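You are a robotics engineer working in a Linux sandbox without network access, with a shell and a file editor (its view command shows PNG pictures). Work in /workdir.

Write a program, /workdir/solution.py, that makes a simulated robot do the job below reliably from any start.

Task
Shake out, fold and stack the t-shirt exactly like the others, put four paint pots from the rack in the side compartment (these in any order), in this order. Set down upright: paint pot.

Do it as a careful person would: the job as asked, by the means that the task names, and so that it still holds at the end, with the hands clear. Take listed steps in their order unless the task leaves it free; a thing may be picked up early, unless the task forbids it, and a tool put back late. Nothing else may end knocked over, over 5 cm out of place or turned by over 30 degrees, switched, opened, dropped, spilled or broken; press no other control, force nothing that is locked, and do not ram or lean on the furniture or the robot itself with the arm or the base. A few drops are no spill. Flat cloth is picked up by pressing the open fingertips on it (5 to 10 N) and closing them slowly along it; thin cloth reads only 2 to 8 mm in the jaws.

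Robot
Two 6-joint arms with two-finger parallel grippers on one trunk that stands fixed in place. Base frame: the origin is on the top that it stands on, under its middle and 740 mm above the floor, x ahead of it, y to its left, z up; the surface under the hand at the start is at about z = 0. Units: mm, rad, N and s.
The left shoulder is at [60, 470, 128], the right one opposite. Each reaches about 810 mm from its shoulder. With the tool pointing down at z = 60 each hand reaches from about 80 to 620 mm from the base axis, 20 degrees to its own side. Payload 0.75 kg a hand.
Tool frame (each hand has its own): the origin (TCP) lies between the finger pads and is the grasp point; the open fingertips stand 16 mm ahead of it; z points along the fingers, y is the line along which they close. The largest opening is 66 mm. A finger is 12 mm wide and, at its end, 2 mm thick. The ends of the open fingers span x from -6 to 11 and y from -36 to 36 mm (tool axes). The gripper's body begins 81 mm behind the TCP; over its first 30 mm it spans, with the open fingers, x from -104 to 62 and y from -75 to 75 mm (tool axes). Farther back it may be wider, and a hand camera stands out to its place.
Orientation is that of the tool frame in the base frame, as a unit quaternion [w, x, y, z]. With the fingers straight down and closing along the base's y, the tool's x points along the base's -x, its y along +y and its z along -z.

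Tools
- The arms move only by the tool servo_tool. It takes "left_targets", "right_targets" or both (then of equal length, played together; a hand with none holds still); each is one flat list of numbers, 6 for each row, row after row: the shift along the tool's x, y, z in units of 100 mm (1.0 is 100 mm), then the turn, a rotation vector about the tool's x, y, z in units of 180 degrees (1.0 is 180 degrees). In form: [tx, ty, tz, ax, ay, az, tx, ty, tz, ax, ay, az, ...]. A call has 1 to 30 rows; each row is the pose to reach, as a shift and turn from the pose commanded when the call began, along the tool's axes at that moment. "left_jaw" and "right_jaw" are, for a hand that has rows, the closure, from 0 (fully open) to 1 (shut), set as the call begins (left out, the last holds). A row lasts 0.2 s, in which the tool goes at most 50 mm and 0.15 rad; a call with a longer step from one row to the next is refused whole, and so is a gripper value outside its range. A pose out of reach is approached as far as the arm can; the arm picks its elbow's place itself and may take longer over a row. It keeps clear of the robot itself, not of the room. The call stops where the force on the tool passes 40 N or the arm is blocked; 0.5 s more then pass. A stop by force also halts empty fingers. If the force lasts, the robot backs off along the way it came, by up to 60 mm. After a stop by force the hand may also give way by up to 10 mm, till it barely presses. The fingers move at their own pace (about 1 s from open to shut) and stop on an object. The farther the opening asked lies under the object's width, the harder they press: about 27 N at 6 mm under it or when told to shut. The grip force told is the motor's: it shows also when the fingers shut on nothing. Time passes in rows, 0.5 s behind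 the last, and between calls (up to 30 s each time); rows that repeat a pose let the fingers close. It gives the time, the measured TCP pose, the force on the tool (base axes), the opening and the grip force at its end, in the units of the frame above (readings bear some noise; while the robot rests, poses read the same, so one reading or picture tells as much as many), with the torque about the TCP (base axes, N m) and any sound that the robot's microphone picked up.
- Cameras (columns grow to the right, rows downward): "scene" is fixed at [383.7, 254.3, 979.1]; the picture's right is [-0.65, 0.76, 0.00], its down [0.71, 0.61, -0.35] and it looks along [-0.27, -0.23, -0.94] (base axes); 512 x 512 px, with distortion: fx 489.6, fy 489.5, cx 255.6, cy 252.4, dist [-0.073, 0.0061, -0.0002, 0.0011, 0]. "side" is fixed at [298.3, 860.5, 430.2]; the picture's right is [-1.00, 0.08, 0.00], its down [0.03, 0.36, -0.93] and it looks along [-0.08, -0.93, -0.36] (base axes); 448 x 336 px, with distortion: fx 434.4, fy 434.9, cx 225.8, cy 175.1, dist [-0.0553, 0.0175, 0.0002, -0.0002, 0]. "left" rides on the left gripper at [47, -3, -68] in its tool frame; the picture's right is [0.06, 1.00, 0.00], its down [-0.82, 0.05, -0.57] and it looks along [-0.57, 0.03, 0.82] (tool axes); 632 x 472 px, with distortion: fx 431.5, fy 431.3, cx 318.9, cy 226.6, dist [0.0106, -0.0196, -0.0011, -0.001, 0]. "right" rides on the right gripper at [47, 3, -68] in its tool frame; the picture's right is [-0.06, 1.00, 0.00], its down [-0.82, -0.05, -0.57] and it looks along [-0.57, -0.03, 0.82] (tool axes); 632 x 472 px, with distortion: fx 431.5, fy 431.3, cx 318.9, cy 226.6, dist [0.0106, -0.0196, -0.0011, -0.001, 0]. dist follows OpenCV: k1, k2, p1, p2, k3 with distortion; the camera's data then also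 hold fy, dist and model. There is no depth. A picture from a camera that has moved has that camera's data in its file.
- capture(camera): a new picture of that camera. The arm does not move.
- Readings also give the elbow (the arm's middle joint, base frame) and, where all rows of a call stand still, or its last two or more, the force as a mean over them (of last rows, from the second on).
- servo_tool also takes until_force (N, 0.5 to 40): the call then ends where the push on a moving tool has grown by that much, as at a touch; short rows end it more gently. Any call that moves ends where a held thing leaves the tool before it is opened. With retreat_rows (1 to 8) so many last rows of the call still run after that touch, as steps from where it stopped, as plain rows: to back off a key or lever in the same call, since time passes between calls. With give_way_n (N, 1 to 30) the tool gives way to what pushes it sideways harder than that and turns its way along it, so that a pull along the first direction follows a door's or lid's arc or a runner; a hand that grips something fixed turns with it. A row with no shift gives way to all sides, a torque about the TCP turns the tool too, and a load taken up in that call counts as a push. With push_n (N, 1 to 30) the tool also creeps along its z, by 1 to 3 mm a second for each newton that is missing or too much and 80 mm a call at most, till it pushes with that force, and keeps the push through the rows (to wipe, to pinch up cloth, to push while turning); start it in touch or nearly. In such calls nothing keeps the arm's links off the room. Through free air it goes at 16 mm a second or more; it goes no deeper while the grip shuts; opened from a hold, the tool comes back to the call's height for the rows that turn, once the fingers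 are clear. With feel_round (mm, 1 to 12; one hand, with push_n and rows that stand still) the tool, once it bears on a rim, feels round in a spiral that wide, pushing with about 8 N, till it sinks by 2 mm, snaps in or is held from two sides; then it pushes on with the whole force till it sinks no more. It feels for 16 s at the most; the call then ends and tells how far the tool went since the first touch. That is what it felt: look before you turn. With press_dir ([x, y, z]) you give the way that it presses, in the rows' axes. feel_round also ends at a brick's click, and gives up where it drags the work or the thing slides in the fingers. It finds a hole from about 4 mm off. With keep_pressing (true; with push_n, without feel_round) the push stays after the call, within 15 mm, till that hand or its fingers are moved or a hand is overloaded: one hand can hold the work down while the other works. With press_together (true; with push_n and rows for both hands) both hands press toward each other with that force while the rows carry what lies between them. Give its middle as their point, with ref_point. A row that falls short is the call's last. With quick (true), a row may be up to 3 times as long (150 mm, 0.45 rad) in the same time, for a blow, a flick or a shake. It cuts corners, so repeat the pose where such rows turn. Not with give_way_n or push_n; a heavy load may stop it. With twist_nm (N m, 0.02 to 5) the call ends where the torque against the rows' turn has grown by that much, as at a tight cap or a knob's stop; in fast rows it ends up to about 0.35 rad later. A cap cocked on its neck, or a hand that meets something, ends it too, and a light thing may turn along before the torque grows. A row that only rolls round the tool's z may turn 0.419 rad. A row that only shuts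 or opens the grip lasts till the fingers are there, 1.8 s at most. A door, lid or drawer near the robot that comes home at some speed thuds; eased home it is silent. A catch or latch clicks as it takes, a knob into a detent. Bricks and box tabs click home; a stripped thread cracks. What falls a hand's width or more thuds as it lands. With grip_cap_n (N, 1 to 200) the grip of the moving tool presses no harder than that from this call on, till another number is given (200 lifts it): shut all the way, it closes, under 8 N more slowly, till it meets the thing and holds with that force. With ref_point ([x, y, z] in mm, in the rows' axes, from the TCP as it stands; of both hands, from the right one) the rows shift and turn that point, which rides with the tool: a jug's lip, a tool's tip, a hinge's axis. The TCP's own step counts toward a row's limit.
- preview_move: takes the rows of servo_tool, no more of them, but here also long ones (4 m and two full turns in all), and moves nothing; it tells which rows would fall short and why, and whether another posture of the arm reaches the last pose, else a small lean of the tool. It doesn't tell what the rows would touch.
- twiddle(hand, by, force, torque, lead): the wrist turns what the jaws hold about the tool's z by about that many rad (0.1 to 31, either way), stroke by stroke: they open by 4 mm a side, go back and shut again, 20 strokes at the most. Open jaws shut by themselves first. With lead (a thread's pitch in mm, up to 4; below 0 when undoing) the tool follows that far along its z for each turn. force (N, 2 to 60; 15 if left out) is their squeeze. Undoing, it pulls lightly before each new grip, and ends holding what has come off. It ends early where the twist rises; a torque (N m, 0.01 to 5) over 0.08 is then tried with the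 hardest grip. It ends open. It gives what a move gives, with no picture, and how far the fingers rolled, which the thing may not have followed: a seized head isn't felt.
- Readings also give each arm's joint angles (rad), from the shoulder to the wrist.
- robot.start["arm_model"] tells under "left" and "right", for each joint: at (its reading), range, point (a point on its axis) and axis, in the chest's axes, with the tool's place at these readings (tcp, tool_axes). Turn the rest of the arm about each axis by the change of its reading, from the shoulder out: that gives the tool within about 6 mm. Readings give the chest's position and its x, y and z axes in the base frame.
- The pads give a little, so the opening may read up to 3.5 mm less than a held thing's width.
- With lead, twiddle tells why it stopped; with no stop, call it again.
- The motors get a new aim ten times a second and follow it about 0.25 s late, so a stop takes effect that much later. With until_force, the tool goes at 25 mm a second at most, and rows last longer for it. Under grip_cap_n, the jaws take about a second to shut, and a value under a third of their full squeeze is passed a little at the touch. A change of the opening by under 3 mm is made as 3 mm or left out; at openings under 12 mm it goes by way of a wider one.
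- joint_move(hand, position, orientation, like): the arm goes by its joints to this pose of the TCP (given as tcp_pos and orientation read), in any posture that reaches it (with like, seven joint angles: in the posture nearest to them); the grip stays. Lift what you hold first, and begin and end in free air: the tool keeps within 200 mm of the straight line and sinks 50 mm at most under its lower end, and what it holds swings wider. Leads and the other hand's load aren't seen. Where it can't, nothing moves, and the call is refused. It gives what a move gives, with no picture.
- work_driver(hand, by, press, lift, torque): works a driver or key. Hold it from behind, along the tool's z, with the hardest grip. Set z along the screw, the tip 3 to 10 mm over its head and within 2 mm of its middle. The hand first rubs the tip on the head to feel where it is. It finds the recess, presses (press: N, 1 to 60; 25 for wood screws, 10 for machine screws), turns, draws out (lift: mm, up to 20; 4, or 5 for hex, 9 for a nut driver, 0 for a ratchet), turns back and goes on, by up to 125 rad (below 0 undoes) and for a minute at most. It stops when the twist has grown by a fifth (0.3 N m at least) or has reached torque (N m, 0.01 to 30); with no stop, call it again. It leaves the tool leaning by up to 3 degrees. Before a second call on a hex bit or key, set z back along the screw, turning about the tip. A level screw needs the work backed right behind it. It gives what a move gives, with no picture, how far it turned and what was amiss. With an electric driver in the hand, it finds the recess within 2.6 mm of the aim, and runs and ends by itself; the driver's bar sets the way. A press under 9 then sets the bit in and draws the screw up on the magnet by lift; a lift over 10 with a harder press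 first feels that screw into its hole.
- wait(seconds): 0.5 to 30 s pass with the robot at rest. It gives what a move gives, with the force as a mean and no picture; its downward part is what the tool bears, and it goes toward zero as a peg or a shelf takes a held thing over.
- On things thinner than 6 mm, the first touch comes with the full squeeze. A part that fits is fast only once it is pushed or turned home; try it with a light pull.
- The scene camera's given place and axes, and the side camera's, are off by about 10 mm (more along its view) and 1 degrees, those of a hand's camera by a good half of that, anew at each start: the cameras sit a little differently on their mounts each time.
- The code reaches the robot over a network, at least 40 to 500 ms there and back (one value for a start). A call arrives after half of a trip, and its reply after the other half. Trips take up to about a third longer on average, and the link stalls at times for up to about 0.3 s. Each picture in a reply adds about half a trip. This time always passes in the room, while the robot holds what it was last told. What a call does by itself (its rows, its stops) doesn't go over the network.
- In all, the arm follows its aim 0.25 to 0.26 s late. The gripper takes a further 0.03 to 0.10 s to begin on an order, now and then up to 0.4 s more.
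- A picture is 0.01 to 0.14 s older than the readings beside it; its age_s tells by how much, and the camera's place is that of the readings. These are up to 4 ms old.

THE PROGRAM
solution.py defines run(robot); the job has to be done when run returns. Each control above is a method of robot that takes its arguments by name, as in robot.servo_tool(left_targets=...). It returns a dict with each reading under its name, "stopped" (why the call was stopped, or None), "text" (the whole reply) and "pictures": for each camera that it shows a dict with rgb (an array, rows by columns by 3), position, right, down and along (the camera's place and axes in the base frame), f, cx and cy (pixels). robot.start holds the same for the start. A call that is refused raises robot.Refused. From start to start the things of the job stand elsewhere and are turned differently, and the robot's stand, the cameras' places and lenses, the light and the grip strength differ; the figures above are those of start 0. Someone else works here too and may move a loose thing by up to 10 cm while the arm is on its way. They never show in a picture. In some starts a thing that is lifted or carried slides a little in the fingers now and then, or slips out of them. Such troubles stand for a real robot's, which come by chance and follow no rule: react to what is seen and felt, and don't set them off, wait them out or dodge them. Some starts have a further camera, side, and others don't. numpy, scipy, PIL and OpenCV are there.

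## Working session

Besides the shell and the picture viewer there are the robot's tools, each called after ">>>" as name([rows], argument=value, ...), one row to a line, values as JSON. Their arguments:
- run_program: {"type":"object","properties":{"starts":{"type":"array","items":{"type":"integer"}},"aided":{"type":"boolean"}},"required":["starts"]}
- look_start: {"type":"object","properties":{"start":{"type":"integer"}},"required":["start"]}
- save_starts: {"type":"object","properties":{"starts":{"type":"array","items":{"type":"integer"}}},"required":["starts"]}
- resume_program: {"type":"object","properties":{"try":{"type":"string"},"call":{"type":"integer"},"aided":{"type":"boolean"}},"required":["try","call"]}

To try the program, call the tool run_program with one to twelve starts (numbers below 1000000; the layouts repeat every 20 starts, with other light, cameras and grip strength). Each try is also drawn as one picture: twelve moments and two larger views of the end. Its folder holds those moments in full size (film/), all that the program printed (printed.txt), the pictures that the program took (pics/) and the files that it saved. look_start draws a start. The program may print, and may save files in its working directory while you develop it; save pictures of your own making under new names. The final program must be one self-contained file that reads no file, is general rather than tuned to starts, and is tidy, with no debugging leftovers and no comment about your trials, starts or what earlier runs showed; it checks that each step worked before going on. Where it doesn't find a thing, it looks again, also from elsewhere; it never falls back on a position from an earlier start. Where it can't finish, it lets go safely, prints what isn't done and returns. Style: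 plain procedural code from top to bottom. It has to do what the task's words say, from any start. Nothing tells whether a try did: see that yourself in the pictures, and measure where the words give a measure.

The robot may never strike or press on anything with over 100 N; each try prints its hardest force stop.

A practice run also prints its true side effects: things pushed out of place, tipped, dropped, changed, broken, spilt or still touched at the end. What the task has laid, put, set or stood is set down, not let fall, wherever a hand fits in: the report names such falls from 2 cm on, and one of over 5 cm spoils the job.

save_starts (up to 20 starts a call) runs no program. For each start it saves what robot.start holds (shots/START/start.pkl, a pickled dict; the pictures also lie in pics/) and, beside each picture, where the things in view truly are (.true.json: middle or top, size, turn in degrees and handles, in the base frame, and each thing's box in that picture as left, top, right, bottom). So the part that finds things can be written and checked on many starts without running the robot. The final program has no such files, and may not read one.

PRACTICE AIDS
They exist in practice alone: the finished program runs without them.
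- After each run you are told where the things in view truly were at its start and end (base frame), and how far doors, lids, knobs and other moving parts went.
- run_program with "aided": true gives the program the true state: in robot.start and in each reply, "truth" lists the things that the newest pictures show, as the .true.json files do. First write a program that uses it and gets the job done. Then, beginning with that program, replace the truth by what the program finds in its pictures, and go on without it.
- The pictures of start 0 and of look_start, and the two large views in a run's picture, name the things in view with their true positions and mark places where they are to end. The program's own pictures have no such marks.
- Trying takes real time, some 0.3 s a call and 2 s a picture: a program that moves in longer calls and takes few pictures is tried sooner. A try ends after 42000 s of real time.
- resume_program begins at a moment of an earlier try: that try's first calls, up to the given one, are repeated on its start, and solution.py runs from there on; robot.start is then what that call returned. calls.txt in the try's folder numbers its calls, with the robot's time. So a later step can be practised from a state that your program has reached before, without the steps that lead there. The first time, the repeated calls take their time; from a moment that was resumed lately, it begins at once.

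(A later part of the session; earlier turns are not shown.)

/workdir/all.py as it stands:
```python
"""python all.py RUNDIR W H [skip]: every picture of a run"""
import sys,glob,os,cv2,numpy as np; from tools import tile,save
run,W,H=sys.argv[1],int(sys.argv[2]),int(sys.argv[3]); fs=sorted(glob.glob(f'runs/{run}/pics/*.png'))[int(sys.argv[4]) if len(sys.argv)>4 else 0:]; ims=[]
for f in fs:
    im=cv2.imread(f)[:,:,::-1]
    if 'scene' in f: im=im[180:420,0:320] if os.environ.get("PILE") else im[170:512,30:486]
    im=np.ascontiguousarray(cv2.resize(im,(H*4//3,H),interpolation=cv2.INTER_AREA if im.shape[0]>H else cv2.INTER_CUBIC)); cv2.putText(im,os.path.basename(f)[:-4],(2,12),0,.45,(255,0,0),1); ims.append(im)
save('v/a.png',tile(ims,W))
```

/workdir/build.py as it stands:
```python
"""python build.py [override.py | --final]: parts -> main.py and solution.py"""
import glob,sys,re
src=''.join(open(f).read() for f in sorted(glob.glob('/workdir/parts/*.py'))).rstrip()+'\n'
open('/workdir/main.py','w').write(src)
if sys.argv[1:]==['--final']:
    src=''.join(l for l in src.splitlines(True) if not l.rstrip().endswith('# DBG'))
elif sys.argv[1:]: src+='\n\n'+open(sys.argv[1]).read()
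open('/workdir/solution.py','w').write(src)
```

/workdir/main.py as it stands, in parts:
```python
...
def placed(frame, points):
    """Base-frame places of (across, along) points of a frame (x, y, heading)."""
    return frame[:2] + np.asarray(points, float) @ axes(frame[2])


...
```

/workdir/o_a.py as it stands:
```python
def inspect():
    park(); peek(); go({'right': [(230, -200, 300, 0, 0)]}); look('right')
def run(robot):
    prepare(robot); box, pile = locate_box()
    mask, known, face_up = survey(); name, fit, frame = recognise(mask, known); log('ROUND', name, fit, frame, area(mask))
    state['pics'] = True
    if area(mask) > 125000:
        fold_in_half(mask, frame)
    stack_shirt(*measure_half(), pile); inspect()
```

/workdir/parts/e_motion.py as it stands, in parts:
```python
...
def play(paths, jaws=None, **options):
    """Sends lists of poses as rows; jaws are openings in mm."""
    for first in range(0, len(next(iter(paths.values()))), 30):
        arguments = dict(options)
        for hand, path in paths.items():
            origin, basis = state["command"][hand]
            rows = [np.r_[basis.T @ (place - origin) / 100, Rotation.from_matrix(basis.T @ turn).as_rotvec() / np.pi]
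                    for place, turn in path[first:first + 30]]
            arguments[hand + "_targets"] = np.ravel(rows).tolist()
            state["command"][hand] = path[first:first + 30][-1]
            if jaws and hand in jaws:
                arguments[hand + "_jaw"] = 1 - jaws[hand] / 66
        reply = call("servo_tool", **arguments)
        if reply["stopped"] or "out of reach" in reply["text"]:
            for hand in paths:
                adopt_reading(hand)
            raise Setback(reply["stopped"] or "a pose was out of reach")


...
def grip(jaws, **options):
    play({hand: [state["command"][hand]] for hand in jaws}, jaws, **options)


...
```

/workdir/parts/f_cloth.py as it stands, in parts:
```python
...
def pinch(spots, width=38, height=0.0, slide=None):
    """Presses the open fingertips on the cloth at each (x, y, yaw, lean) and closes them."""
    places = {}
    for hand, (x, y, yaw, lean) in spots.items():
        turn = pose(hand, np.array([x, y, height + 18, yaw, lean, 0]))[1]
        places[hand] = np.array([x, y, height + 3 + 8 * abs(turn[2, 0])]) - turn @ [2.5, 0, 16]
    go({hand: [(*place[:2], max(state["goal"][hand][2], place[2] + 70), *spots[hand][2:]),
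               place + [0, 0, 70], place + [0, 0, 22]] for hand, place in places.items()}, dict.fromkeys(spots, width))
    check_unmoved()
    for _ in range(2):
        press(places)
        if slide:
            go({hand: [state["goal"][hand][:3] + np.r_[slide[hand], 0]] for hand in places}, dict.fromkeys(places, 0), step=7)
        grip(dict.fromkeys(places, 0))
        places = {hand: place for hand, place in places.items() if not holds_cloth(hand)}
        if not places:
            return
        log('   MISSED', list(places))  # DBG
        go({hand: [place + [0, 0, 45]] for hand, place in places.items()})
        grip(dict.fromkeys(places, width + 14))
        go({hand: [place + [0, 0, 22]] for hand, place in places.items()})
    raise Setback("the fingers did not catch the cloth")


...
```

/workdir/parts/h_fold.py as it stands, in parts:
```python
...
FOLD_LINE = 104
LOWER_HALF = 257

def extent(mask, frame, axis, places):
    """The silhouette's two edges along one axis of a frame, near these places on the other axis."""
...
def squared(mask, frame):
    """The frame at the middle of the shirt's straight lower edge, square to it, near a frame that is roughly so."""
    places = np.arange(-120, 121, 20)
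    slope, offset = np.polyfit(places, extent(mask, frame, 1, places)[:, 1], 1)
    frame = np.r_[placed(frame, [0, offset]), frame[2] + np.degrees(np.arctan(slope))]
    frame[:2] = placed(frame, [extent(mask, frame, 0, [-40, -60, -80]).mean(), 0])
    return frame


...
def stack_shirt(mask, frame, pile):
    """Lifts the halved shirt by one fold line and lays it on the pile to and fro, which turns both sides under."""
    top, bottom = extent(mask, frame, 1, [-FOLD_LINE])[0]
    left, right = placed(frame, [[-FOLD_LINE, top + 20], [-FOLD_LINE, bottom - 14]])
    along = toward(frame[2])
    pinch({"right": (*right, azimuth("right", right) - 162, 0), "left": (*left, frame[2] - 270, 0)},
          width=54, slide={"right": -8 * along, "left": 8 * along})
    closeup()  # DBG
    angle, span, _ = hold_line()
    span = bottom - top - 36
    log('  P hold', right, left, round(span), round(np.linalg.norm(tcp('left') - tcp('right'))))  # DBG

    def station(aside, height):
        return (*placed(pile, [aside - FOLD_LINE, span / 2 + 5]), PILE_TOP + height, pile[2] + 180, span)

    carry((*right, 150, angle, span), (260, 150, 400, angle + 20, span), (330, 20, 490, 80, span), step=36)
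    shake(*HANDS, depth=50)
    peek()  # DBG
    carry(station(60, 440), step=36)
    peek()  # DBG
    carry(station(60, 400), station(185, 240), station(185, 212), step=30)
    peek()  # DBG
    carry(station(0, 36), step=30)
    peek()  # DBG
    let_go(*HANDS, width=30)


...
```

>>> resume_program(try="011_start8", call=68, aided=true)

```text
start 8: the program crashed; ended at 187 s after 32 calls; force stops 0; side effects: tee is still touched; picture: runs/025_start8/film.png
truly, at the start (base frame, mm): teal t-shirt middle [314.0, 337.0, 30.0], its own corners (two of the hem, then the upper outer ends) [[234.0, 328.0, 2.0], [314.0, 307.0, 5.0], [334.0, 253.0, 1.0], [230.0, 400.0, 1.0]], the middle of its top edge [414.0, 350.0, 9.0], 17% lying open; paint pot middle [137.0, -183.0, 30.0], turned 83.0 degrees; side compartment top [370.0, -28.0, 4.0], turned 89.0 degrees; paint pot middle [144.0, -124.0, 30.0], turned 83.0 degrees; paint pot middle [151.0, -64.0, 30.0], turned 83.0 degrees; paint pot middle [158.0, -4.0, 30.0], turned 83.0 degrees; folded t-shirt middle [370.0, -200.0, 35.0], turned 89.0 degrees; gift box middle [367.0, -154.0, 15.0], turned 89.0 degrees; folded t-shirt middle [364.0, -201.0, 14.0], turned 88.0 degrees; rack middle [147.0, -94.0, 5.0], turned 83.0 degrees
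truly, at the end (base frame, mm): teal t-shirt middle [328.0, 287.0, 9.0], its own corners (two of the hem, then the upper outer ends) [[466.0, 438.0, 2.0], [440.0, 114.0, 7.0], [340.0, 166.0, 9.0], [387.0, 473.0, 1.0]], the middle of its top edge [430.0, 262.0, 24.0], 48% lying open; paint pot middle [137.0, -183.0, 30.0], turned 83.0 degrees; side compartment top [370.0, -28.0, 4.0], turned 89.0 degrees; paint pot middle [144.0, -124.0, 30.0], turned 83.0 degrees; paint pot middle [151.0, -64.0, 30.0], turned 83.0 degrees; paint pot middle [158.0, -4.0, 30.0], turned 83.0 degrees; rack middle [147.0, -94.0, 5.0], turned 83.0 degrees; gift box middle [367.0, -154.0, 15.0], turned 89.0 degrees; folded t-shirt middle [370.0, -200.0, 35.0], turned 89.0 degrees; folded t-shirt middle [364.0, -201.0, 14.0], turned 88.0 degrees
Traceback (most recent call last):
  File "solution.py", line 428, in call
    reply = getattr(robot, name)(**arguments)
Refused: -0.030303030303030276 is not a number from 0 to 1

During handling of the above exception, another exception occurred:

Traceback (most recent call last):
  File "solution.py", line 1165, in run
    stack_shirt(*measure_half(), pile); inspect()
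    ~~~~~~~~~~~^^^^^^^^^^^^^^^^^^^^^^^
  File "solution.py", line 972, in stack_shirt
    pinch({"right": (*right, azimuth("right", right) - 162, 0), "left": (*left, frame[2] - 270, 0)},
    ~~~~~^^^^^^^^^^^^^^^^^^^^^^^^^^^^^^^^^^^^^^^^^^^^^^^^^^^^^^^^^^^^^^^^^^^^^^^^^^^^^^^^^^^^^^^^^^^
  File "solution.py", line 668, in pinch
    grip(dict.fromkeys(places, width + 14))
    ~~~~^^^^^^^^^^^^^^^^^^^^^^^^^^^^^^^^^^^
  File "solution.py", line 551, in grip
    play({hand: [state["command"][hand]] for hand in jaws}, jaws, **options)
    ~~~~^^^^^^^^^^^^^^^^^^^^^^^^^^^^^^^^^^^^^^^^^^^^^^^^^^^^^^^^^^^^^^^^^^^^
  File "solution.py", line 506, in play
    reply = call("servo_tool", **arguments)
  File "solution.py", line 432, in call
    raise Setback(f"{name} was refused: {refusal}")
<run_path>.Setback: servo_tool was refused: -0.030303030303030276 is not a number from 0 to 1
```

```bash
cd /workdir && cut -c1-200 runs/025_start8/log.txt | tail -28; python all.py 025_start8 4 400 9
```

```text
#9[7s] servo t=149.9  | l [404 481  18] e=[-1  2  9] F=[ 0  0 11] w=31.9 | r [418 160  16] e=[ 2 -5 16] F=[ -8 -16   5] w=31.7
   press ('right', [3.3, 2.2, -5.8], 3.1) ('left', [1.1, -0.7, -0.8], 7.2)
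#10[8s] servo t=150.8  | l [403 481  18] e=[-1  2  9] F=[ 0  1 12] w=31.9 | r [419 161  16] e=[ 3 -3 22] F=[ -8 -15   8] w=31.7
   press ('right', [4.4, 3.9, -5.8], 6.2) ('left', [1.0, -0.7, -0.9], 8.3)
#11[45s] servo t=156.5  | l [405 481  18] e=[0 2 9] F=[ 0  2 11] w=4.2 | r [414 165  15] e=[-1  1 22] F=[-1  0  7] w=2.0
#12[20s] servo t=159.6  | l [484 438 329] e=[ 0  1 -1] F=[-14   0 -12] w=3.5 | r [452 122 315] e=[  2   7 -15] F=[5 9 0] w=1.8
#13[9s] servo t=161.3  | l [486 435 331] e=[ 3 -1  1] F=[-15   0 -12] w=3.5 | r [451 119 336] e=[1 4 6] F=[-11 -16  -8] w=1.8
#14 cap scene TRUE [[425, 449, 89], [400, 138, 79], [458, 165, 179], [488, 466, 172]] [484, 276, 95] 0.16 330.0
#16[13s] servo t=164.1  | l [634 381 197] e=[ 0  1 12] F=[0 0 1] w=3.3 | r [608  62 188] e=[-4  4  3] F=[-13  -9  -1] w=1.8
#17 cap scene TRUE [[581, 405, -47], [560, 87, -68], [619, 114, 32], [640, 413, 35]] [630, 230, -47] 0.16 190.0
#19[29s] servo t=168.1  | l [239 459  33] e=[0 0 1] F=[5 0 1] w=3.3 | r [202 133  43] e=[-3 -5 11] F=[-1 -5  1] w=1.8
#20[13s] servo t=169.4  | l [236 459  33] e=[-2  0  1] F=[ 3  0 -2] w=32.1 | r [201 133  42] e=[-4 -5 10] F=[ 0 -3  1] w=31.9
#21[7s] servo t=171.1  | l [241 459 172] e=[-3  0 -5] F=[ 0  2 -6] w=32.1 | r [201 128 169] e=[-2 -2 -7] F=[ 2  9 -1] w=31.9
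#22[2s] servo t=174.4  | l [400 661 342] e=[0 1 2] F=[-10  -6 -10] w=66.0 | r [ 282 -428  276] e=[ 2  2 -4] F=[4 0 1] w=65.8
#23 cap scene TRUE [[463, 443, 2], [432, 106, 10], [331, 168, 9], [385, 477, 1]] [440, 269, 6] 0.5 34.0
#24 cap left TRUE [[463, 443, 2], [432, 106, 10], [331, 168, 9], [385, 477, 1]] [440, 269, 6] 0.5 34.0
  half [240.3 308.3 176.3] False [-180.3  180.9 -198.   202.8 -190.3  162.5 -190.1  160.8] [-211.6   40.8 -218.5   37.6 -221.8   24.6 -220.4  -63.5 -220.3   28.1 -217.7   25.2 -214.8   20. ]
#25[4s] servo t=180.7  | l [434 190  50] e=[2 1 9] F=[1 0 2] w=53.9 | r [210 193  48] e=[ 2 -2  7] F=[ -5 -22   0] w=53.9
#26 cap scene TRUE [[463, 443, 2], [432, 106, 10], [331, 168, 9], [385, 477, 1]] [440, 269, 6] 0.5 34.0
   changed 0.0
#27[4s] servo t=182.1  | l [433 189  18] e=[ 3  0 11] F=[ 3 -1  8] w=54.1 | r [210 195  21] e=[ 4 -3 14] F=[0 2 2] w=53.9
   press ('right', [1.8, -0.8, 2.1], 3.1) ('left', [0.9, -0.6, -0.7], 6.3)
#28[7s] servo t=183.0  | l [433 189  18] e=[ 3  0 11] F=[2 0 9] w=54.1 | r [210 195  18] e=[ 3 -3 17] F=[ 0 -3  6] w=53.7
   press ('right', [1.7, -0.7, -1.4], 6.9) ('left', [0.9, -0.6, -0.9], 7.4)
#29[14s] servo t=184.6  | l [422 186  19] e=[ 1 -3 11] F=[ 5 -5  8] w=4.8 | r [210 197  14] e=[-5  0 13] F=[0 2 3] w=0.0
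#30[10s] servo t=185.5  | l [422 186  19] e=[ 1 -3 11] F=[ 4 -4  8] w=3.7 | r [210 197  14] e=[-5  0 13] F=[0 0 3] w=0.0
   MISSED ['right']
#31[13s] servo t=186.6  | l [422 186  19] e=[ 1 -3 11] F=[ 4 -4  8] w=3.7 | r [208 191  54] e=[  0  -4 -10] F=[ 3 19 -2] w=0.0
```

View /workdir/v/a.png

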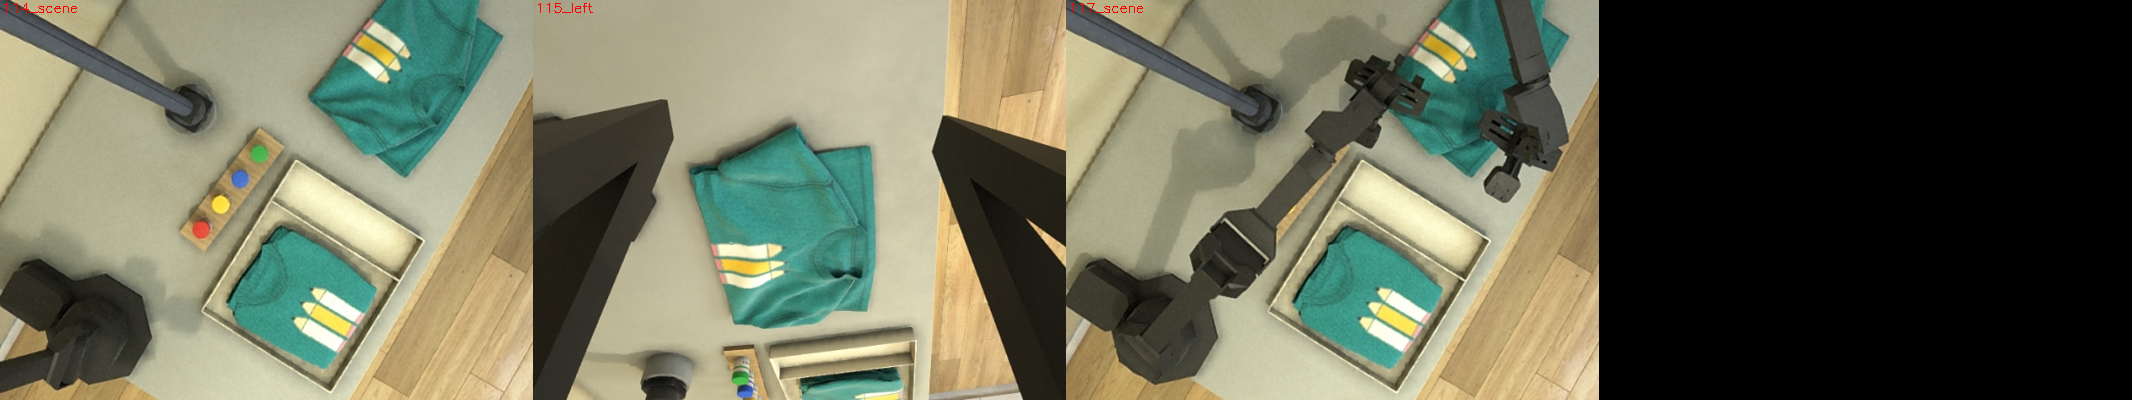

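```bash
cd /workdir && cat parts/b_cam.py parts/c_shirt.py; sed -n 85,95p runs/025_start8/calls.txt | cut -c1-150
```

```text
# ---------------------------------------------------------------- cameras

CELL = 2.0
GRID = np.stack(np.meshgrid(np.arange(-160, 660, CELL), np.arange(-440, 860, CELL), indexing="ij"), -1)
PLATE_RADIUS, PLATE_TOP = 102.3, 8.0


def at_height(points, z):
    return np.concatenate([points, np.full(np.shape(points)[:-1] + (1,), z)], -1)


def project(camera, points):
    offset = points - camera["position"]
    depth = np.maximum(offset @ camera["along"], 1.0)
    x, y = offset @ camera["right"] / depth, offset @ camera["down"] / depth
    k1, k2, p1, p2, k3 = camera["dist"]
    r2 = np.minimum(x * x + y * y, 1.5)
    gain = 1 + k1 * r2 + k2 * r2 ** 2 + k3 * r2 ** 3
    u = x * gain + 2 * p1 * x * y + p2 * (r2 + 2 * x * x)
    v = y * gain + p1 * (r2 + 2 * y * y) + 2 * p2 * x * y
    return np.stack([camera["f"] * u + camera["cx"], camera["fy"] * v + camera["cy"]], -1)


def unproject(camera, pixels, z):
    matrix = np.array([[camera["f"], 0, camera["cx"]], [0, camera["fy"], camera["cy"]], [0, 0, 1]])
    pixels = np.asarray(pixels, float).reshape(-1, 1, 2)
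    flat = cv2.undistortPoints(pixels, matrix, np.asarray(camera["dist"], float))[:, 0]
    rays = flat[:, :1] * camera["right"] + flat[:, 1:] * camera["down"] + camera["along"]
    return (camera["position"] + rays * (z - camera["position"][2]) / rays[:, 2:])[:, :2]


def corrected(camera, fix):
    """The camera shifted by fix[:3] and turned by the rotation vector fix[3:]."""
    turn = Rotation.from_rotvec(fix[3:]).as_matrix()
    turned = {name: turn @ camera[name] for name in ("right", "down", "along")}
    return {**camera, **turned, "position": camera["position"] + fix[:3]}


def sample(camera, image, points, outside=np.nan):
    pixels = project(camera, points)
    return ndimage.map_coordinates(image, [pixels[..., 1], pixels[..., 0]], order=1, cval=outside)


def on_grid(image, points):
    index = (points - GRID[0, 0]) / CELL
    return ndimage.map_coordinates(image, np.moveaxis(index, -1, 0), order=1, mode="nearest")


def softened(gap, scale):
    """Residuals whose squares make a loss that tolerates outliers."""
    return np.sign(gap) * np.sqrt(np.log1p((gap / scale) ** 2))


def signed_distance(mask):
    return ndimage.distance_transform_edt(~mask) - ndimage.distance_transform_edt(mask)


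def calibrate_scene(camera):
    """The scene camera's mounting error, from the rims of the arms' octagonal base plates."""
    light = np.log(camera["rgb"].astype(float).mean(2) + 10)
    angles = np.radians(np.repeat([-135, -90, -45, 0, 45, 90, 135], 9))
    normal = np.c_[np.cos(angles), np.sin(angles), 0 * angles]
    tangent = np.c_[-np.sin(angles), np.cos(angles), 0 * angles]
    octagon = PLATE_RADIUS * normal + np.tile(np.linspace(-32, 32, 9), 7)[:, None] * tangent
    rims = [octagon + [x, y, PLATE_TOP] for x, y, _ in SHOULDER.values()]
    shifts = np.array([[x, y, 0.0] for x in range(-70, 71, 2) for y in range(-70, 71, 2)])
    scores = []
    for rim in rims:
        at = rim + shifts[:, None]
        step = np.nan_to_num(sample(camera, light, at + 3 * normal) - sample(camera, light, at - 3 * normal))
        scores.append(np.clip(step, -0.5, 0.5).sum(1).reshape(71, 71))
    support = [ndimage.maximum_filter(score, 25) for score in scores]
    guess = np.vstack([rims[k] + shifts[np.argmax(scores[k] + support[1 - k])] for k in (0, 1)])
    rim, normal = np.vstack(rims), np.vstack([normal, normal])
    reach = np.arange(-6, 6.01, 0.25)
    fix = np.zeros(6)
    for scale in (3.0, 1.0, 1.0):
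        seen = corrected(camera, fix)
        level = sample(seen, light, guess[:, None] + reach[:, None] * normal[:, None])
        good = level[:, -1] - level[:, 0] > 0.4
        rise = np.clip(np.diff(np.exp(level[good]), axis=1), 0, None) ** 2
        offset = rise @ (reach[1:] - 0.125) / rise.sum(1)
        pixels = project(seen, guess[good] + offset[:, None] * normal[good])

        def misfit(trial):
            gap = (unproject(corrected(camera, trial), pixels, PLATE_TOP) - rim[good, :2]) * normal[good, :2]
            return np.r_[softened(gap.sum(1), scale), trial[:3] / [8, 8, 14], trial[3:] / np.radians(0.8)]

        fix = least_squares(misfit, fix, x_scale=[10] * 3 + [0.01] * 3).x
        guess = rim
    return fix


# ---------------------------------------------------------------- seeing the shirt

# The flat shirt in its own frame: across, and along from the middle of the neck toward the hem.
HALF = np.array([[174, 455], [180, 175], [216, 175], [273, 83], [57, -13], [30, 0]], float)
OUTLINE = np.vstack([HALF, HALF[::-1] * [-1, 1]])
HEM, SLEEVE = HALF[0], HALF[3]
CLOTH_TOP = 4.0


def is_cloth(rgb):
    red, green, blue = np.moveaxis(cv2.GaussianBlur(rgb, (3, 3), 0.6).astype(float), -1, 0)
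    return (green - red > 0.25 * green + 4) & (blue - red > 0.2 * green) & (green > 0.85 * blue)


def classify(camera):
    """Per pixel: 1 for cloth, 0 where the dark robot hides the table, -1 for the rest."""
    cloth = ndimage.binary_opening(is_cloth(camera["rgb"]))
    light = camera["rgb"].mean(2)
    dark = ndimage.binary_opening((light < 0.5 * np.percentile(light, 70)) & ~cloth, iterations=3)
    return np.where(ndimage.binary_dilation(dark, iterations=3), 0.0, np.where(cloth, 1.0, -1.0))


def from_above(camera, labels):
    return sample(camera, labels, at_height(GRID, CLOTH_TOP), outside=0.0)


def area(mask):
    return mask.sum() * CELL ** 2


def largest(mask):
    parts, count = ndimage.label(mask)
    return parts == 1 + np.argmax(np.bincount(parts.ravel(), minlength=count + 2)[1:])


def silhouette(view):
    """The loose shirt's cells in a view from above, with its print filled in."""
    cloth = (view > 0.02) & (GRID[..., 1] > -20)
    return largest(ndimage.binary_fill_holes(ndimage.binary_closing(cloth, iterations=3)))


def rim_of(mask, known):
    """Points on the mask's edge, where that edge is really seen."""
    edge = mask & ~ndimage.binary_erosion(mask)
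    return GRID[edge & ndimage.binary_erosion(known, iterations=4)]


def register(camera, labels, rim):
    """A hand camera corrected so that it sees the shirt's edge where the scene camera does."""
    if len(rim) < 60:
        return camera
    points = at_height(rim[::3], CLOTH_TOP)
    distance = signed_distance(ndimage.binary_fill_holes(labels > 0))
    hidden = ndimage.binary_dilation(labels == 0, iterations=3).astype(float)

    def gaps(fix):
        trial = corrected(camera, fix)
        unseen = sample(trial, hidden, points, outside=1.0) > 0.5
        return np.where(unseen, 8.0, sample(trial, distance, points, outside=0.0))

    def misfit(fix, scale):
        return np.r_[0.3 * softened(gaps(fix), scale), fix[:3] / 7, fix[3:] / np.radians(3)]

    turns = np.radians(np.arange(-6, 6.1, 1.5))
    fix = min((np.r_[0, 0, 0, a, b, c] for a in turns for b in turns for c in turns),
              key=lambda trial: np.sum(misfit(trial, 10) ** 2))
    for scale in (6, 2):
        fix = least_squares(misfit, fix, x_scale=[10] * 3 + [0.01] * 3, args=(scale,)).x
    state["last_fix"] = fix  # DBG
    return corrected(camera, fix)


def combine(scene, hand):
    """From two cameras: the shirt's cells, the cells seen at all, and whether the print shows."""
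    view = from_above(scene, classify(scene))
    known = ndimage.binary_erosion(ndimage.binary_closing(view != 0), iterations=2)
    labels = classify(hand)
    other = from_above(register(hand, labels, rim_of(silhouette(view), known)), labels)
    both = np.where(known, view, other)
    mask = silhouette(both)
    state["print"] = area(mask & (both < -0.5))  # DBG
    return mask, known | ndimage.binary_closing(other != 0), area(mask & (both < -0.5)) > 2000


def cut(polygon, normal, limit):
    """The polygon without what lies farther than limit along normal."""
    kept = []
    for a, b in zip(polygon, np.roll(polygon, -1, axis=0)):
        over_a, over_b = a @ normal - limit, b @ normal - limit
        if over_a <= 0:
            kept.append(a)
        if over_a * over_b < 0:
            kept.append(a + (b - a) * over_a / (over_a - over_b))
    return np.array(kept)


def filled(polygon, shape):
    """A mask of a polygon given in cell units."""
    corners = np.round(16 * polygon[:, ::-1]).astype(np.int32)
    return cv2.fillPoly(np.zeros(shape, np.uint8), [corners], 1, shift=4) > 0


def traced(polygon):
    """Evenly spaced points round a polygon."""
    closed = np.vstack([polygon, polygon[0]])
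    length = np.r_[0, np.cumsum(np.linalg.norm(np.diff(closed, axis=0), axis=1))]
    steps = np.arange(0, length[-1], 8)
    return np.c_[np.interp(steps, length, closed[:, 0]), np.interp(steps, length, closed[:, 1])]


def refine(mask, known, points, frame):
    """The frame near the given one that lays the points best on the silhouette's edge."""
    distance = CELL * signed_distance(mask)
    points = points[on_grid(known.astype(float), placed(frame, points)) > 0.5]
    for scale in (12, 4):
        frame = least_squares(lambda trial: softened(on_grid(distance, placed(trial, points)), scale),
                              frame, x_scale=[4, 4, 1]).x
    return frame


def match(mask, known, polygon):
    """How well a polygon can cover the silhouette (overlap over union), and its frame."""
    size, half = 4 * CELL, 48
    coarse = np.pad(np.where(mask, 1.0, -1.0 * known)[::4, ::4], half, constant_values=-1).astype(np.float32)
    middle = (polygon.min(0) + polygon.max(0)) / 2
    best = (-np.inf, None)
    for angle in range(0, 360, 5):
        kernel = filled((polygon - middle) @ axes(angle) / size + half, (2 * half + 1,) * 2)
        _, score, _, (column, row) = cv2.minMaxLoc(cv2.matchTemplate(coarse, kernel.astype(np.float32), cv2.TM_CCORR))
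        if score > best[0]:
            best = (score, np.r_[GRID[4 * row, 4 * column] - middle @ axes(angle), angle])
    frame = refine(mask, known, traced(polygon), best[1])
    model = filled((placed(frame, polygon) - GRID[0, 0]) / CELL, mask.shape)
    return (model & mask).sum() / max((mask | (model & known)).sum(), 1), frame


DIAGONAL = np.array([0.640, 0.769])
SHAPES = {
    "flat": OUTLINE,
    "by the sleeves": cut(OUTLINE, np.array([0.0, -1.0]), -105),
    "by sleeve +1": cut(OUTLINE, DIAGONAL, 225),
    "by sleeve -1": cut(OUTLINE, DIAGONAL * [-1, 1], 225),
}


85 164.3 s capture
86 164.5 s capture
87 168.1 s servo_tool
88 169.4 s servo_tool
89 171.1 s servo_tool
90 174.4 s servo_tool
91 174.6 s capture
92 174.8 s capture
93 180.7 s servo_tool
94 180.9 s capture
95 182.1 s servo_tool
```

```bash
cd /workdir && cat parts/g_spread.py parts/z_run.py parts/i_pots.py; sed -n 60,120p parts/d_box.py
```

```text
# ---------------------------------------------------------------- shaking out

WHOLE_SIDES = {"flat": (-1, 1), "by the sleeves": (-1, 1), "by sleeve +1": (-1,), "by sleeve -1": (1,)}
# The right hand's x, y, z, with the hold line's heading and slope, while the shirt is laid by one side.
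TIP_LAY = [(490, 0, 515, 60, 0), (400, 125, 410, 58, 10), (215, 192, 265, 66, 12), (50, 248, 36, 62, 0)]
ARM_LAY = [(495, 12, 500, 67, 0), (505, 12, 460, 67, -3), (412, 130, 306, 63, 3), (230, 190, 168, 65, 8), (63, 227, 34, 68.5, 0)]


def recognise(mask, known):
    """The name, fit and frame of the known shape that the silhouette has; the name is None if it has none."""
    if area(mask) < 80000:
        return None, 0.0, None
    fits = {name: match(mask, known, polygon) for name, polygon in SHAPES.items()}
    name = max(fits, key=lambda name: fits[name][0])
    log('   fits', {n: round(f[0], 2) for n, f in fits.items()})  # DBG
    return name if fits[name][0] > 0.8 else None, *fits[name]


def sleeve_spot(mask, frame, side):
    return corner_spot(mask, frame, SLEEVE * [side, 1], [side, -0.3])


def upper_edge_spot(hand, mask, frame, side):
    """The outermost place just inside a sleeve's upper edge where the hand can pinch; None if there is none."""
    across, along = local(frame, GRID[mask]).T
    for reach in np.arange((side * across).max() - 15, 160, -10):
        spot = placed(frame, [side * (reach - 6), along[np.abs(side * across - reach) < 5].min() + 15])
        if can_pinch(hand, spot):
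            return spot
    return None


def side_spots(mask, frame, side, by_tip=False):
    """Where the right hand takes this side's sleeve and the left one its hem; None if they cannot."""
    sleeve = reachable_spot("right", mask, (sleeve_spot if by_tip else upper_arm_spot)(mask, frame, side))
    hem = reachable_spot("left", mask, corner_spot(mask, frame, HEM * [side, 1], [side, 1]))
    return None if sleeve is None or hem is None else (sleeve, hem)


def both_sleeves(mask, frame, sides=(-1, 1)):
    """Pinches for one sleeve in each hand, the right one at one of these sides; None if they cannot reach."""
    for side in sides:
        right = reachable_spot("right", mask, sleeve_spot(mask, frame, side), 25)
        if right is None:
            right = upper_edge_spot("right", mask, frame, side)
        left = reachable_spot("left", mask, sleeve_spot(mask, frame, -side), 90)
        if right is not None and left is not None:
            return {"right": aimed("right", right), "left": aimed("left", left)}
    return None


def pull_closer(sleeve):
    """The left hand slides a sleeve into the right hand's reach."""
    pinch({"left": aimed("left", sleeve)})
    end = SHOULDER["right"][:2] + 705 * toward(azimuth("right", sleeve))
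    go({"left": [(*sleeve, 40), (*end, 40)]}, step=30)
    let_go("left")


def loose_tip(mask, last_hold):
    """The tip to lift next: the one farthest from the last hold, else the one that sticks out most."""
    edge = mask & ~ndimage.binary_erosion(mask)
    if last_hold is None:
        return GRID[edge][np.argmin(ndimage.gaussian_filter(mask * 1.0, 30 / CELL)[edge])]
    return GRID[edge][np.argmax(np.linalg.norm(GRID[edge] - last_hold, axis=1))]


def stretch_and_lay():
    """Pulls the shirt taut between both hands, shakes it and lays it down toward the table's edge."""
    (x, y), (angle, span, _) = state["goal"]["right"][:2], hold_line()
    carry((max(x, 90), y, 200, angle, span - 10), (150, 75, 420, 84, min(span, 510)))
    pulls = []
    while hold_line()[1] < 525 and (len(pulls) < 2 or pulls[-1] < pulls[0] + 4):
        carry((150, 75, 420, 84, hold_line()[1] + 20))
        pulls.append(-force("left")[:2] @ toward(84))
    log('   stretch', round(span), round(hold_line()[1]), np.array(pulls))  # DBG
    span = hold_line()[1] - 15
    carry((150, 75, 420, 84, span))
    shake(*HANDS)
    carry((150, 75, 380, 84, span), (510, max(state["wall"], 25) + 25, 42, 96, span), step=42)
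    let_go(*HANDS)


def draw_out(mask, last_hold):
    """Shakes the shirt by one tip and trails it over the table; takes its far end too, if that is in reach.

    Returns where it was let go, if it was held by one hand only."""
    spot = reachable_spot("left", mask, inside_tip(mask, loose_tip(mask, last_hold), 14), 500)
    pinch({"left": aimed("left", spot)})
    go({"left": [(*spot, 200), (260, 230, 450), HANG["left"]]})
    shake("left", depth=100)
    go({"left": TRAIL["left"]})
    check_held("left")
    hold, strip = tcp("left")[:2], cloth_on_table()
    if strip.any():
        end = inside_tip(strip, loose_tip(strip, hold), 16)
        log('   far end', end, round(np.linalg.norm(end - hold)), round(radius('right', end)))  # DBG
        if can_pinch("right", end):
            pinch({"right": aimed("right", end)})
            stretch_and_lay()
            return None
    let_go("left")
    return hold


def lay_by_side(sleeve, hem, by_tip, slopes=(0,), stretch=10, width=38):
    """Lifts the shirt by a sleeve and the hem below it, shakes it and draws it flat across the table.

    It is shaken at each of the slopes: with the hem hand high the collar falls open, with it low the hem does."""
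    pinch({"right": aimed("right", sleeve), "left": aimed("left", hem, heading(hem - sleeve))}, width)
    (x, y), (angle, span, _) = state["goal"]["right"][:2], hold_line()
    log('   side hold', sleeve, hem, round(angle), round(span), 'tip', by_tip, 'slopes', slopes, 'stretch', stretch, 'width', width)  # DBG
    stations = [(x, y, 150, angle, span)]
    span = min(span, 362) if by_tip else min(span + stretch, 400)
    for slope in slopes:
        carry(*stations, (300, 105, min(535, 600 + span * toward(slope)[1]), 80, span, slope))
        shake(*HANDS)
        stations = []
    shift = np.clip(state["wall"] - 45, -12, 10)
    path = [(x, y + shift, z, angle, span, slope) for x, y, z, angle, slope in (TIP_LAY if by_tip else ARM_LAY)]
    carry(path[0])
    carry(*path[1:], step=42)
    let_go(*HANDS)


def spread_shirt():
    """Works the shirt until it lies flat and face down within reach; returns its silhouette and frame."""
    last_hold = None
    for _ in range(9):
        mask, known, face_up = survey()
        if area(mask) < 5000:
            raise Setback("the shirt is not in sight")
        name, fit, frame = recognise(mask, known)
        sides = {side: side_spots(mask, frame, side) for side in WHOLE_SIDES.get(name, ())}
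        sides = {side: spots for side, spots in sides.items() if spots}
        log('ROUND', name, round(fit, 3), frame, 'area', area(mask), 'print', state['print'], 'sides', sides)  # DBG
        if name == "flat" and fit > 0.92 and not face_up and len(sides) == 2:
            return mask, frame
        try:
            hold, last_hold = last_hold, None
            wanted = [side for side in WHOLE_SIDES.get(name, ()) if name != "flat" or (side > 0) == face_up]
            sleeves = [reachable_spot("left", mask, sleeve_spot(mask, frame, side)) for side in wanted]
            sleeves = [spot for spot in sleeves if spot is not None and 745 < radius("right", spot) < 880]
            if sleeves and not any(side in sides for side in wanted):
                pull_closer(sleeves[0])
            elif sides:
                lay_by_side(*sides[max(sides) if face_up else min(sides)])
            elif name and both_sleeves(mask, frame):
                pinch(both_sleeves(mask, frame))
                stretch_and_lay()
            else:
                last_hold = draw_out(mask, hold)
        except Setback as setback:
            log('SETBACK', setback)  # DBG
            recover()
    raise Setback("the shirt would not lie flat")


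# ---------------------------------------------------------------- the job

def prepare(robot):
    state["robot"] = robot
    state["reading"].update(robot.start)
    state["scene_fix"] = calibrate_scene(robot.start["pictures"]["scene"]) if robot.start["clock"] == 0 else calibrate_scene(dbg.first_scene(robot))
    np.save('fix.npy', state["scene_fix"])  # DBG
    for hand in HANDS:
        adopt_reading(hand)
    for hand in HANDS:
        jump(hand, PARK[hand])


def locate_box():
    """The frames of the box and of the pile in it."""
    park()
    scene = look("scene")
    pile = find_pile(scene)
    box = find_box(scene, pile)
    state["wall"] = placed(box, [-BOX_HALF[0], 0])[1]
    log('BOX', box, 'pile', pile, 'wall', state['wall'])  # DBG
    return box, np.r_[placed(box, PILE_IN_BOX), box[2]]


def run(robot):
    prepare(robot)
    box, pile = locate_box()
    for _ in range(1):
        try:
            stack_shirt(fold_sides(*spread_shirt()), pile)
            park(); look('scene'); go({'right': [(350, -190, 330, 0)]}); look('right'); look('side') if 'side' in robot.start['pictures'] else None  # DBG
            break
        except Setback as setback:
            log('SETBACK', setback)  # DBG
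            recover()
    log('missing', move_pots(box, pile))  # DBG
    park()
# ---------------------------------------------------------------- the pots

COMPARTMENT, COMPARTMENT_HALF = np.array([-127.0, 0]), np.array([42.0, 144])
SLOTS = (46, -4, -54, -104, 100)
OUTLOOKS = ((170, -40, 300, 90, 0), (380, 10, 300, 60, 0))
BOX_FLOOR, GRASP_DEPTH, CARRY_HEIGHT = 4.0, 14.0, 108.0


def in_compartment(box, spot):
    return np.all(np.abs(local(box, spot) - COMPARTMENT) < COMPARTMENT_HALF - 8)


def hand_view():
    """The right hand's picture, with the camera placed by the wide open fingers that it sees."""
    camera = look("right")
    if "hand_shift" not in state:
        shift = calibrate_hand(camera, tcp("right"), tool_axes("right"))
        log('   hand', state.get('hand_fix'))  # DBG
        if shift is None:
            return camera
        state["hand_shift"] = shift
    return corrected(camera, np.r_[tool_axes("right") @ state["hand_shift"], 0, 0, 0])


def settle(place, step=25):
    """Moves the right hand's TCP to a place by its readings, which trail the command."""
    go({"right": [state["goal"]["right"][:3] + place - tcp("right")]}, step=step)


def pick_pot(colour, spot, others):
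    """Centres the right hand on a pot's lid by its camera and grips the pot."""
    def clearance(yaw):
        fingers = spot + np.outer([-42, 42], toward(yaw + 90))
        return min([40.0] + [np.linalg.norm(fingers - other, axis=1).min() for other in others])

    yaw = max((90, 45, 0, 135), key=clearance)
    go({"right": [(*spot, 190, yaw), (*spot, 94, yaw)]}, jaws={"right": 66})
    lid = measure_lid(hand_view(), colour, np.r_[spot, POT_HEIGHT + 5])
    log('   lid', colour, state.get('lid_fit'))  # DBG
    if lid is None:
        raise Setback(f"the {colour} pot is not where it was")
    settle(lid + [0, 0, 26])
    for depth in (GRASP_DEPTH, GRASP_DEPTH, GRASP_DEPTH, None):
        lid = measure_lid(hand_view(), colour, lid)
        if lid is None:
            raise Setback(f"the {colour} pot is not where it was")
        miss = lid - [0, 0, GRASP_DEPTH] - tcp("right")
        log('   lid', state.get('lid_fit'), 'miss', miss)  # DBG
        if depth is None or np.all(np.abs(miss) < [3, 3, 6]):
            break
        settle(lid - [0, 0, GRASP_DEPTH])
    grip({"right": 0}, grip_cap_n=18)
    if not 25 < opening("right") < 38:
        raise Setback(f"the {colour} pot was not gripped")
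    return POT_HEIGHT - (lid[2] - tcp("right")[2])


def place_pot(box, slot, height):
    """Carries the held pot, whose foot is this far below the TCP, round the pile to a slot and sets it down."""
    spot, entry = placed(box, [[COMPARTMENT[0], slot], [COMPARTMENT[0], -185]])
    x, y, z = state["goal"]["right"][:3]
    clear = np.array([x, y]) + 4 * toward(azimuth("right", (x, y)))
    go({"right": [(*clear, z + 20), (*clear, CARRY_HEIGHT), (*entry, CARRY_HEIGHT, 45), (*spot, CARRY_HEIGHT, box[2]),
                  (*spot, BOX_RIM + height + 8)]})
    if opening("right") < 25:
        raise Setback("the pot slipped from the fingers")
    score, across = rim_score(hand_view()), axes(box[2])[0]
    shift = max(range(-20, 21), key=lambda shift: score(box + np.r_[shift * across, 0]))
    log('   walls', shift, round(score(box + np.r_[shift * across, 0]), 3))  # DBG
    place = np.r_[spot + shift * across, BOX_FLOOR + height]
    settle(place + [0, 0, 20])
    press({"right": place})
    grip({"right": 48})
    go({"right": [(*state["goal"]["right"][:2], 150)]})


def survey_pots(pile):
    """Where each pot stands; those that the scene camera misses are sought with the hand's camera."""
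    park()
    scene = look("scene")
    pots = {colour: find_pot(scene, colour, pile) for colour in LID_HUES}
    for outlook in OUTLOOKS:
        if any(spot is None for spot in pots.values()):
            go({"right": [outlook]})
            camera = look("right")
            pots = {colour: find_pot(camera, colour, pile) if spot is None else spot for colour, spot in pots.items()}
    log('POTS', pots)  # DBG
    return {colour: spot for colour, spot in pots.items() if spot is not None}


def move_pots(box, pile):
    """Puts the pots in the side compartment; returns the colours of those that are not there."""
    filled_slots = {}
    for _ in range(10):
        pots = survey_pots(pile)
        stowed = {colour: local(box, spot)[1] for colour, spot in pots.items() if in_compartment(box, spot)}
        waiting = [colour for colour in pots if colour not in stowed]
        taken = [*stowed.values(), *(slot for colour, slot in filled_slots.items() if colour not in pots)]
        free = [slot for slot in SLOTS if all(abs(slot - other) > 34 for other in taken)]
        if not waiting or not free:
            break
        colour = max(waiting, key=lambda colour: pots[colour][1])
        try:
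            place_pot(box, free[0], pick_pot(colour, pots[colour], [pots[other] for other in pots if other != colour]))
            filled_slots[colour] = free[0]
        except Setback as setback:
            log('SETBACK', setback)  # DBG
            grip({"right": 60})
            go({"right": [(*state["goal"]["right"][:2], 190)]})
    return [colour for colour in LID_HUES if colour not in stowed]



def find_pot(camera, colour, pile):
    """Where the pot with this lid stands, or None."""
    lid = sample(camera, lid_mask(camera, colour) * 1.0, at_height(GRID, POT_HEIGHT + 2), outside=0.0)
    distance = CELL * np.linalg.norm(np.indices((31, 31)) - 15, axis=0)
    disc, ring = distance < 14, (distance > 24) & (distance < 30)
    score = cv2.filter2D(lid, -1, disc / disc.sum() - 2 * ring / ring.sum())
    score[np.all(np.abs(local(pile, GRID)) < PILE_HALF, axis=-1) | (GRID[..., 0] > TABLE_EDGE)] = 0
    state['pot_score'] = score.max()  # DBG
    if score.max() < 0.85:
        return None
    best = GRID[np.unravel_index(np.argmax(score), score.shape)]
    return GRID[(lid > 0.5) & (np.linalg.norm(GRID - best, axis=-1) < 24)].mean(0)


def calibrate_hand(camera, tcp, turn):
    """A hand camera shifted so that it sees the ends of its wide open fingers where they are."""
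    light = camera["rgb"].max(2)
    dark = ndimage.binary_opening(light < 0.33 * np.percentile(light, 80), iterations=2)
    ends, pixels = [], []
    for side in (-1, 1):
        corners = tcp + np.array([[5, 34 * side, 16], [-4.5, 33 * side, 16]]) @ turn.T
        window = np.linalg.norm(np.indices(dark.shape)[::-1].T - project(camera, corners).mean(0), axis=-1).T < 110
        finger = np.argwhere(largest(dark & window))[:, ::-1]
        if len(finger) < 500:
            return None
        for corner, outward in zip(corners, ([-0.7 * side, -0.7], [-side, 0.05])):
            extent = finger @ outward
            ends.append(corner)
            pixels.append(finger[extent > extent.max() - 0.8].mean(0))

    def misfit(shift):
        return (project(corrected(camera, np.r_[shift, 0, 0, 0]), np.array(ends)) - pixels).ravel()

    shift = least_squares(misfit, np.zeros(3)).x
    state["hand_fix"] = (np.round(turn.T @ shift, 1), np.round(misfit(shift)))  # DBG
    return turn.T @ shift if np.abs(misfit(shift)).max() < 12 and np.linalg.norm(shift) < 25 else None


def measure_lid(camera, colour, expected):
    """The middle of a lid's top, from its outline in a close picture. None if it is not near the expected place."""
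    parts, _ = ndimage.label(ndimage.binary_opening(lid_mask(camera, colour), iterations=3))
    blobs = [np.argwhere(parts == k)[:, ::-1] for k in 1 + np.flatnonzero(np.bincount(parts.ravel())[1:] > 2500)]
    if not blobs:
        return None
    blob = min(blobs, key=lambda blob: np.linalg.norm(blob.mean(0) - project(camera, expected)))
    outward = np.array([toward(angle) for angle in range(0, 181, 15)])
    circle = at_height(POT_RADIUS * np.array([toward(angle) for angle in range(0, 360, 5)]), 0.0)

    def misfit(middle):
        return (project(camera, middle + circle) @ outward.T).max(0) - (blob @ outward.T).max(0) - 0.5

    middle = least_squares(misfit, expected).x
    state["lid_fit"] = (np.round(middle - expected, 1), np.round(np.abs(misfit(middle)).max(), 1))  # DBG
    return middle if np.abs(misfit(middle)).max() < 6 and np.linalg.norm(middle - expected) < 35 else None
```

```bash
cd /workdir && python - <<'E'
p='parts/h_fold.py'; s=open(p).read()
s=s.replace("places = np.arange(-120, 121, 20)\n    slope, offset = np.polyfit(places, extent(mask, frame, 1, places)[:, 1], 1)","places = np.array([-130, -110, -90, -70, 70, 90, 110, 130])\n    slope, offset = np.polyfit(places, extent(mask, frame, 1, places)[:, 1], 1)")
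s=s.replace("frame[:2] = placed(frame, [extent(mask, frame, 0, [-40, -60, -80]).mean(), 0])","frame[:2] = placed(frame, [extent(mask, frame, 0, [-15, -25, -35]).mean(), 0])")
s=s.replace("LOWER_HALF = 257","LOWER_HALF = 251")
s=s.replace("[-FOLD_LINE, bottom - 14]]","[-FOLD_LINE, bottom - 12]]")
open(p,'w').write(s)
p='parts/e_motion.py'; s=open(p).read()
s=s.replace("1 - jaws[hand] / 66","max(0.0, 1 - jaws[hand] / 66)")
open(p,'w').write(s)
p='parts/f_cloth.py'; s=open(p).read()
s=s.replace('''    places = {}
    for hand, (x, y, yaw, lean) in spots.items():''','''    places, widths = {}, width if isinstance(width, dict) else dict.fromkeys(spots, width)
    for hand, (x, y, yaw, lean) in spots.items():''')
s=s.replace("for hand, place in places.items()}, dict.fromkeys(spots, width))","for hand, place in places.items()}, widths)")
s=s.replace("grip(dict.fromkeys(places, width + 14))","grip({hand: widths[hand] + 10 for hand in places})")
open(p,'w').write(s)
p='parts/h_fold.py'; s=open(p).read()
s=s.replace("width=54, slide=",'width={"right": 44, "left": 54}, slide=')
open(p,'w').write(s)
E
python build.py o_a.py; cat dry.py | head -40
```

```text
"""kinematic dry run: python dry.py RUN CAPINDEX  (fixed truth/pictures from that capture)"""
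import sys,os,json,pickle,shutil,numpy as np
from scipy.spatial.transform import Rotation as Rot
sys.path.insert(0,'/workdir'); import tools
run,call=sys.argv[1],sys.argv[2]; s=int(run.split('start')[1].split('_')[0])
def arr(c):
    for k in('position','right','down','along'): c[k]=np.array(c[k])
    return c
class R:
    class Refused(Exception): pass
    def __init__(m):
        m.st=pickle.load(open(f'/workdir/shots/{s}/start.pkl','rb')); m.start=dict(m.st); m.pose={}; m.t=1.
        for h in('left','right'):
            q=m.st[h+'_orientation']; m.pose[h]=(np.array(m.st[h+'_tcp_pos']),Rot.from_quat([*q[1:],q[0]]).as_matrix())
        import glob; fs=sorted(glob.glob(f'/workdir/runs/{run}/pics/*.png'))[4:]
        k=[i for i,f in enumerate(fs) if os.path.basename(f).startswith(call)][0]
        m.truth=[]
        m.pics={c:arr(tools.load([f for f in fs[k:]+fs if f.endswith(c+'.png')][0][:-4])) for c in('scene','left')}
        m.start['truth']=m.truth; m.start['clock']=1.; m.w={'left':66,'right':66}
    def reply(m):
        r={k:v for k,v in m.st.items() if k not in('pictures','arm_model')}; r.update(clock=m.t,stopped=None,text='',truth=m.truth,pictures={})
        for h,(p,M) in m.pose.items():
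            r[h+'_tcp_pos']=list(np.r_[p[:2],max(p[2]-10,18)]); r[h+'_orientation']=list(np.roll(Rot.from_matrix(M).as_quat(),1)); r[h+'_contact_force']=[0,0,max(0,28-p[2])*1.5]; r[h+'_gripper_width']=max(3.5,m.w[h])
        return r
    def servo_tool(m,**a):
        for h in m.pose:
            if h+'_targets' in a:
                rows=np.reshape(a[h+'_targets'],(-1,6)); assert len(rows)<=30; k=3 if a.get('quick') else 1
                P=np.vstack([[0,0,0],rows[:,:3]*100]); Q=Rot.from_rotvec(np.vstack([[0,0,0],rows[:,3:]*np.pi]))
                assert np.linalg.norm(np.diff(P,axis=0),axis=1).max()<=50*k and (Q[:-1].inv()*Q[1:]).magnitude().max()<=.15*k
                p,M=m.pose[h]; m.pose[h]=(p+M@P[-1],M@Q[-1].as_matrix())
                if h+'_jaw' in a: m.w[h]=66*(1-a[h+'_jaw'])
        m.t+=.2*len(rows)+.8; return m.reply()
    def joint_move(m,hand,position,orientation,like=None):
        m.pose[hand]=(np.array(position),Rot.from_quat(np.roll(orientation,-1)).as_matrix()); m.t+=3; return m.reply()
    def wait(m,seconds): m.t+=seconds; return m.reply()
    def capture(m,camera): r=m.reply(); r['pictures']={camera:m.pics.get(camera,m.pics['left'])}; return r
d=f'/tmp/{sys.argv[3] if len(sys.argv)>3 else 0}_start{s}'; shutil.rmtree(d,ignore_errors=True); os.makedirs(d); os.chdir(d)
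r=R(); r.start['clock']=0; import solution; solution.run(r); print('robot time',r.t); print(''.join(l for l in open('log.txt') if not l.startswith('#') and 'press' not in l)[-3000:])
```

>>> resume_program(try="025_start8", call=90, aided=true)

```text
start 8: the program crashed; ended at 202 s after 22 calls; force stops 0; side effects: tee is still touched; picture: runs/026_start8/film.png
truly, at the start (base frame, mm): teal t-shirt middle [314.0, 337.0, 30.0], its own corners (two of the hem, then the upper outer ends) [[234.0, 328.0, 2.0], [314.0, 307.0, 5.0], [334.0, 253.0, 1.0], [230.0, 400.0, 1.0]], the middle of its top edge [414.0, 350.0, 9.0], 17% lying open; paint pot middle [137.0, -183.0, 30.0], turned 83.0 degrees; side compartment top [370.0, -28.0, 4.0], turned 89.0 degrees; paint pot middle [144.0, -124.0, 30.0], turned 83.0 degrees; paint pot middle [151.0, -64.0, 30.0], turned 83.0 degrees; paint pot middle [158.0, -4.0, 30.0], turned 83.0 degrees; folded t-shirt middle [370.0, -200.0, 35.0], turned 89.0 degrees; gift box middle [367.0, -154.0, 15.0], turned 89.0 degrees; folded t-shirt middle [364.0, -201.0, 14.0], turned 88.0 degrees; rack middle [147.0, -94.0, 5.0], turned 83.0 degrees
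truly, at the end (base frame, mm): teal t-shirt middle [325.0, 287.0, 8.0], its own corners (two of the hem, then the upper outer ends) [[465.0, 440.0, 2.0], [438.0, 112.0, 10.0], [338.0, 165.0, 9.0], [386.0, 474.0, 1.0]], the middle of its top edge [436.0, 263.0, 15.0], 48% lying open; paint pot middle [137.0, -183.0, 30.0], turned 83.0 degrees; side compartment top [370.0, -28.0, 4.0], turned 89.0 degrees; paint pot middle [144.0, -124.0, 30.0], turned 83.0 degrees; paint pot middle [151.0, -64.0, 30.0], turned 83.0 degrees; paint pot middle [158.0, -4.0, 30.0], turned 83.0 degrees; rack middle [147.0, -94.0, 5.0], turned 83.0 degrees; gift box middle [367.0, -154.0, 15.0], turned 89.0 degrees; folded t-shirt middle [370.0, -200.0, 35.0], turned 89.0 degrees; folded t-shirt middle [364.0, -201.0, 14.0], turned 88.0 degrees
Traceback (most recent call last):
  File "solution.py", line 1165, in run
    stack_shirt(*measure_half(), pile); inspect()
    ~~~~~~~~~~~^^^^^^^^^^^^^^^^^^^^^^^
  File "solution.py", line 972, in stack_shirt
    pinch({"right": (*right, azimuth("right", right) - 162, 0), "left": (*left, frame[2] - 270, 0)},
    ~~~~~^^^^^^^^^^^^^^^^^^^^^^^^^^^^^^^^^^^^^^^^^^^^^^^^^^^^^^^^^^^^^^^^^^^^^^^^^^^^^^^^^^^^^^^^^^^
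  File "solution.py", line 670, in pinch
    raise Setback("the fingers did not catch the cloth")
<run_path>.Setback: the fingers did not catch the cloth
```

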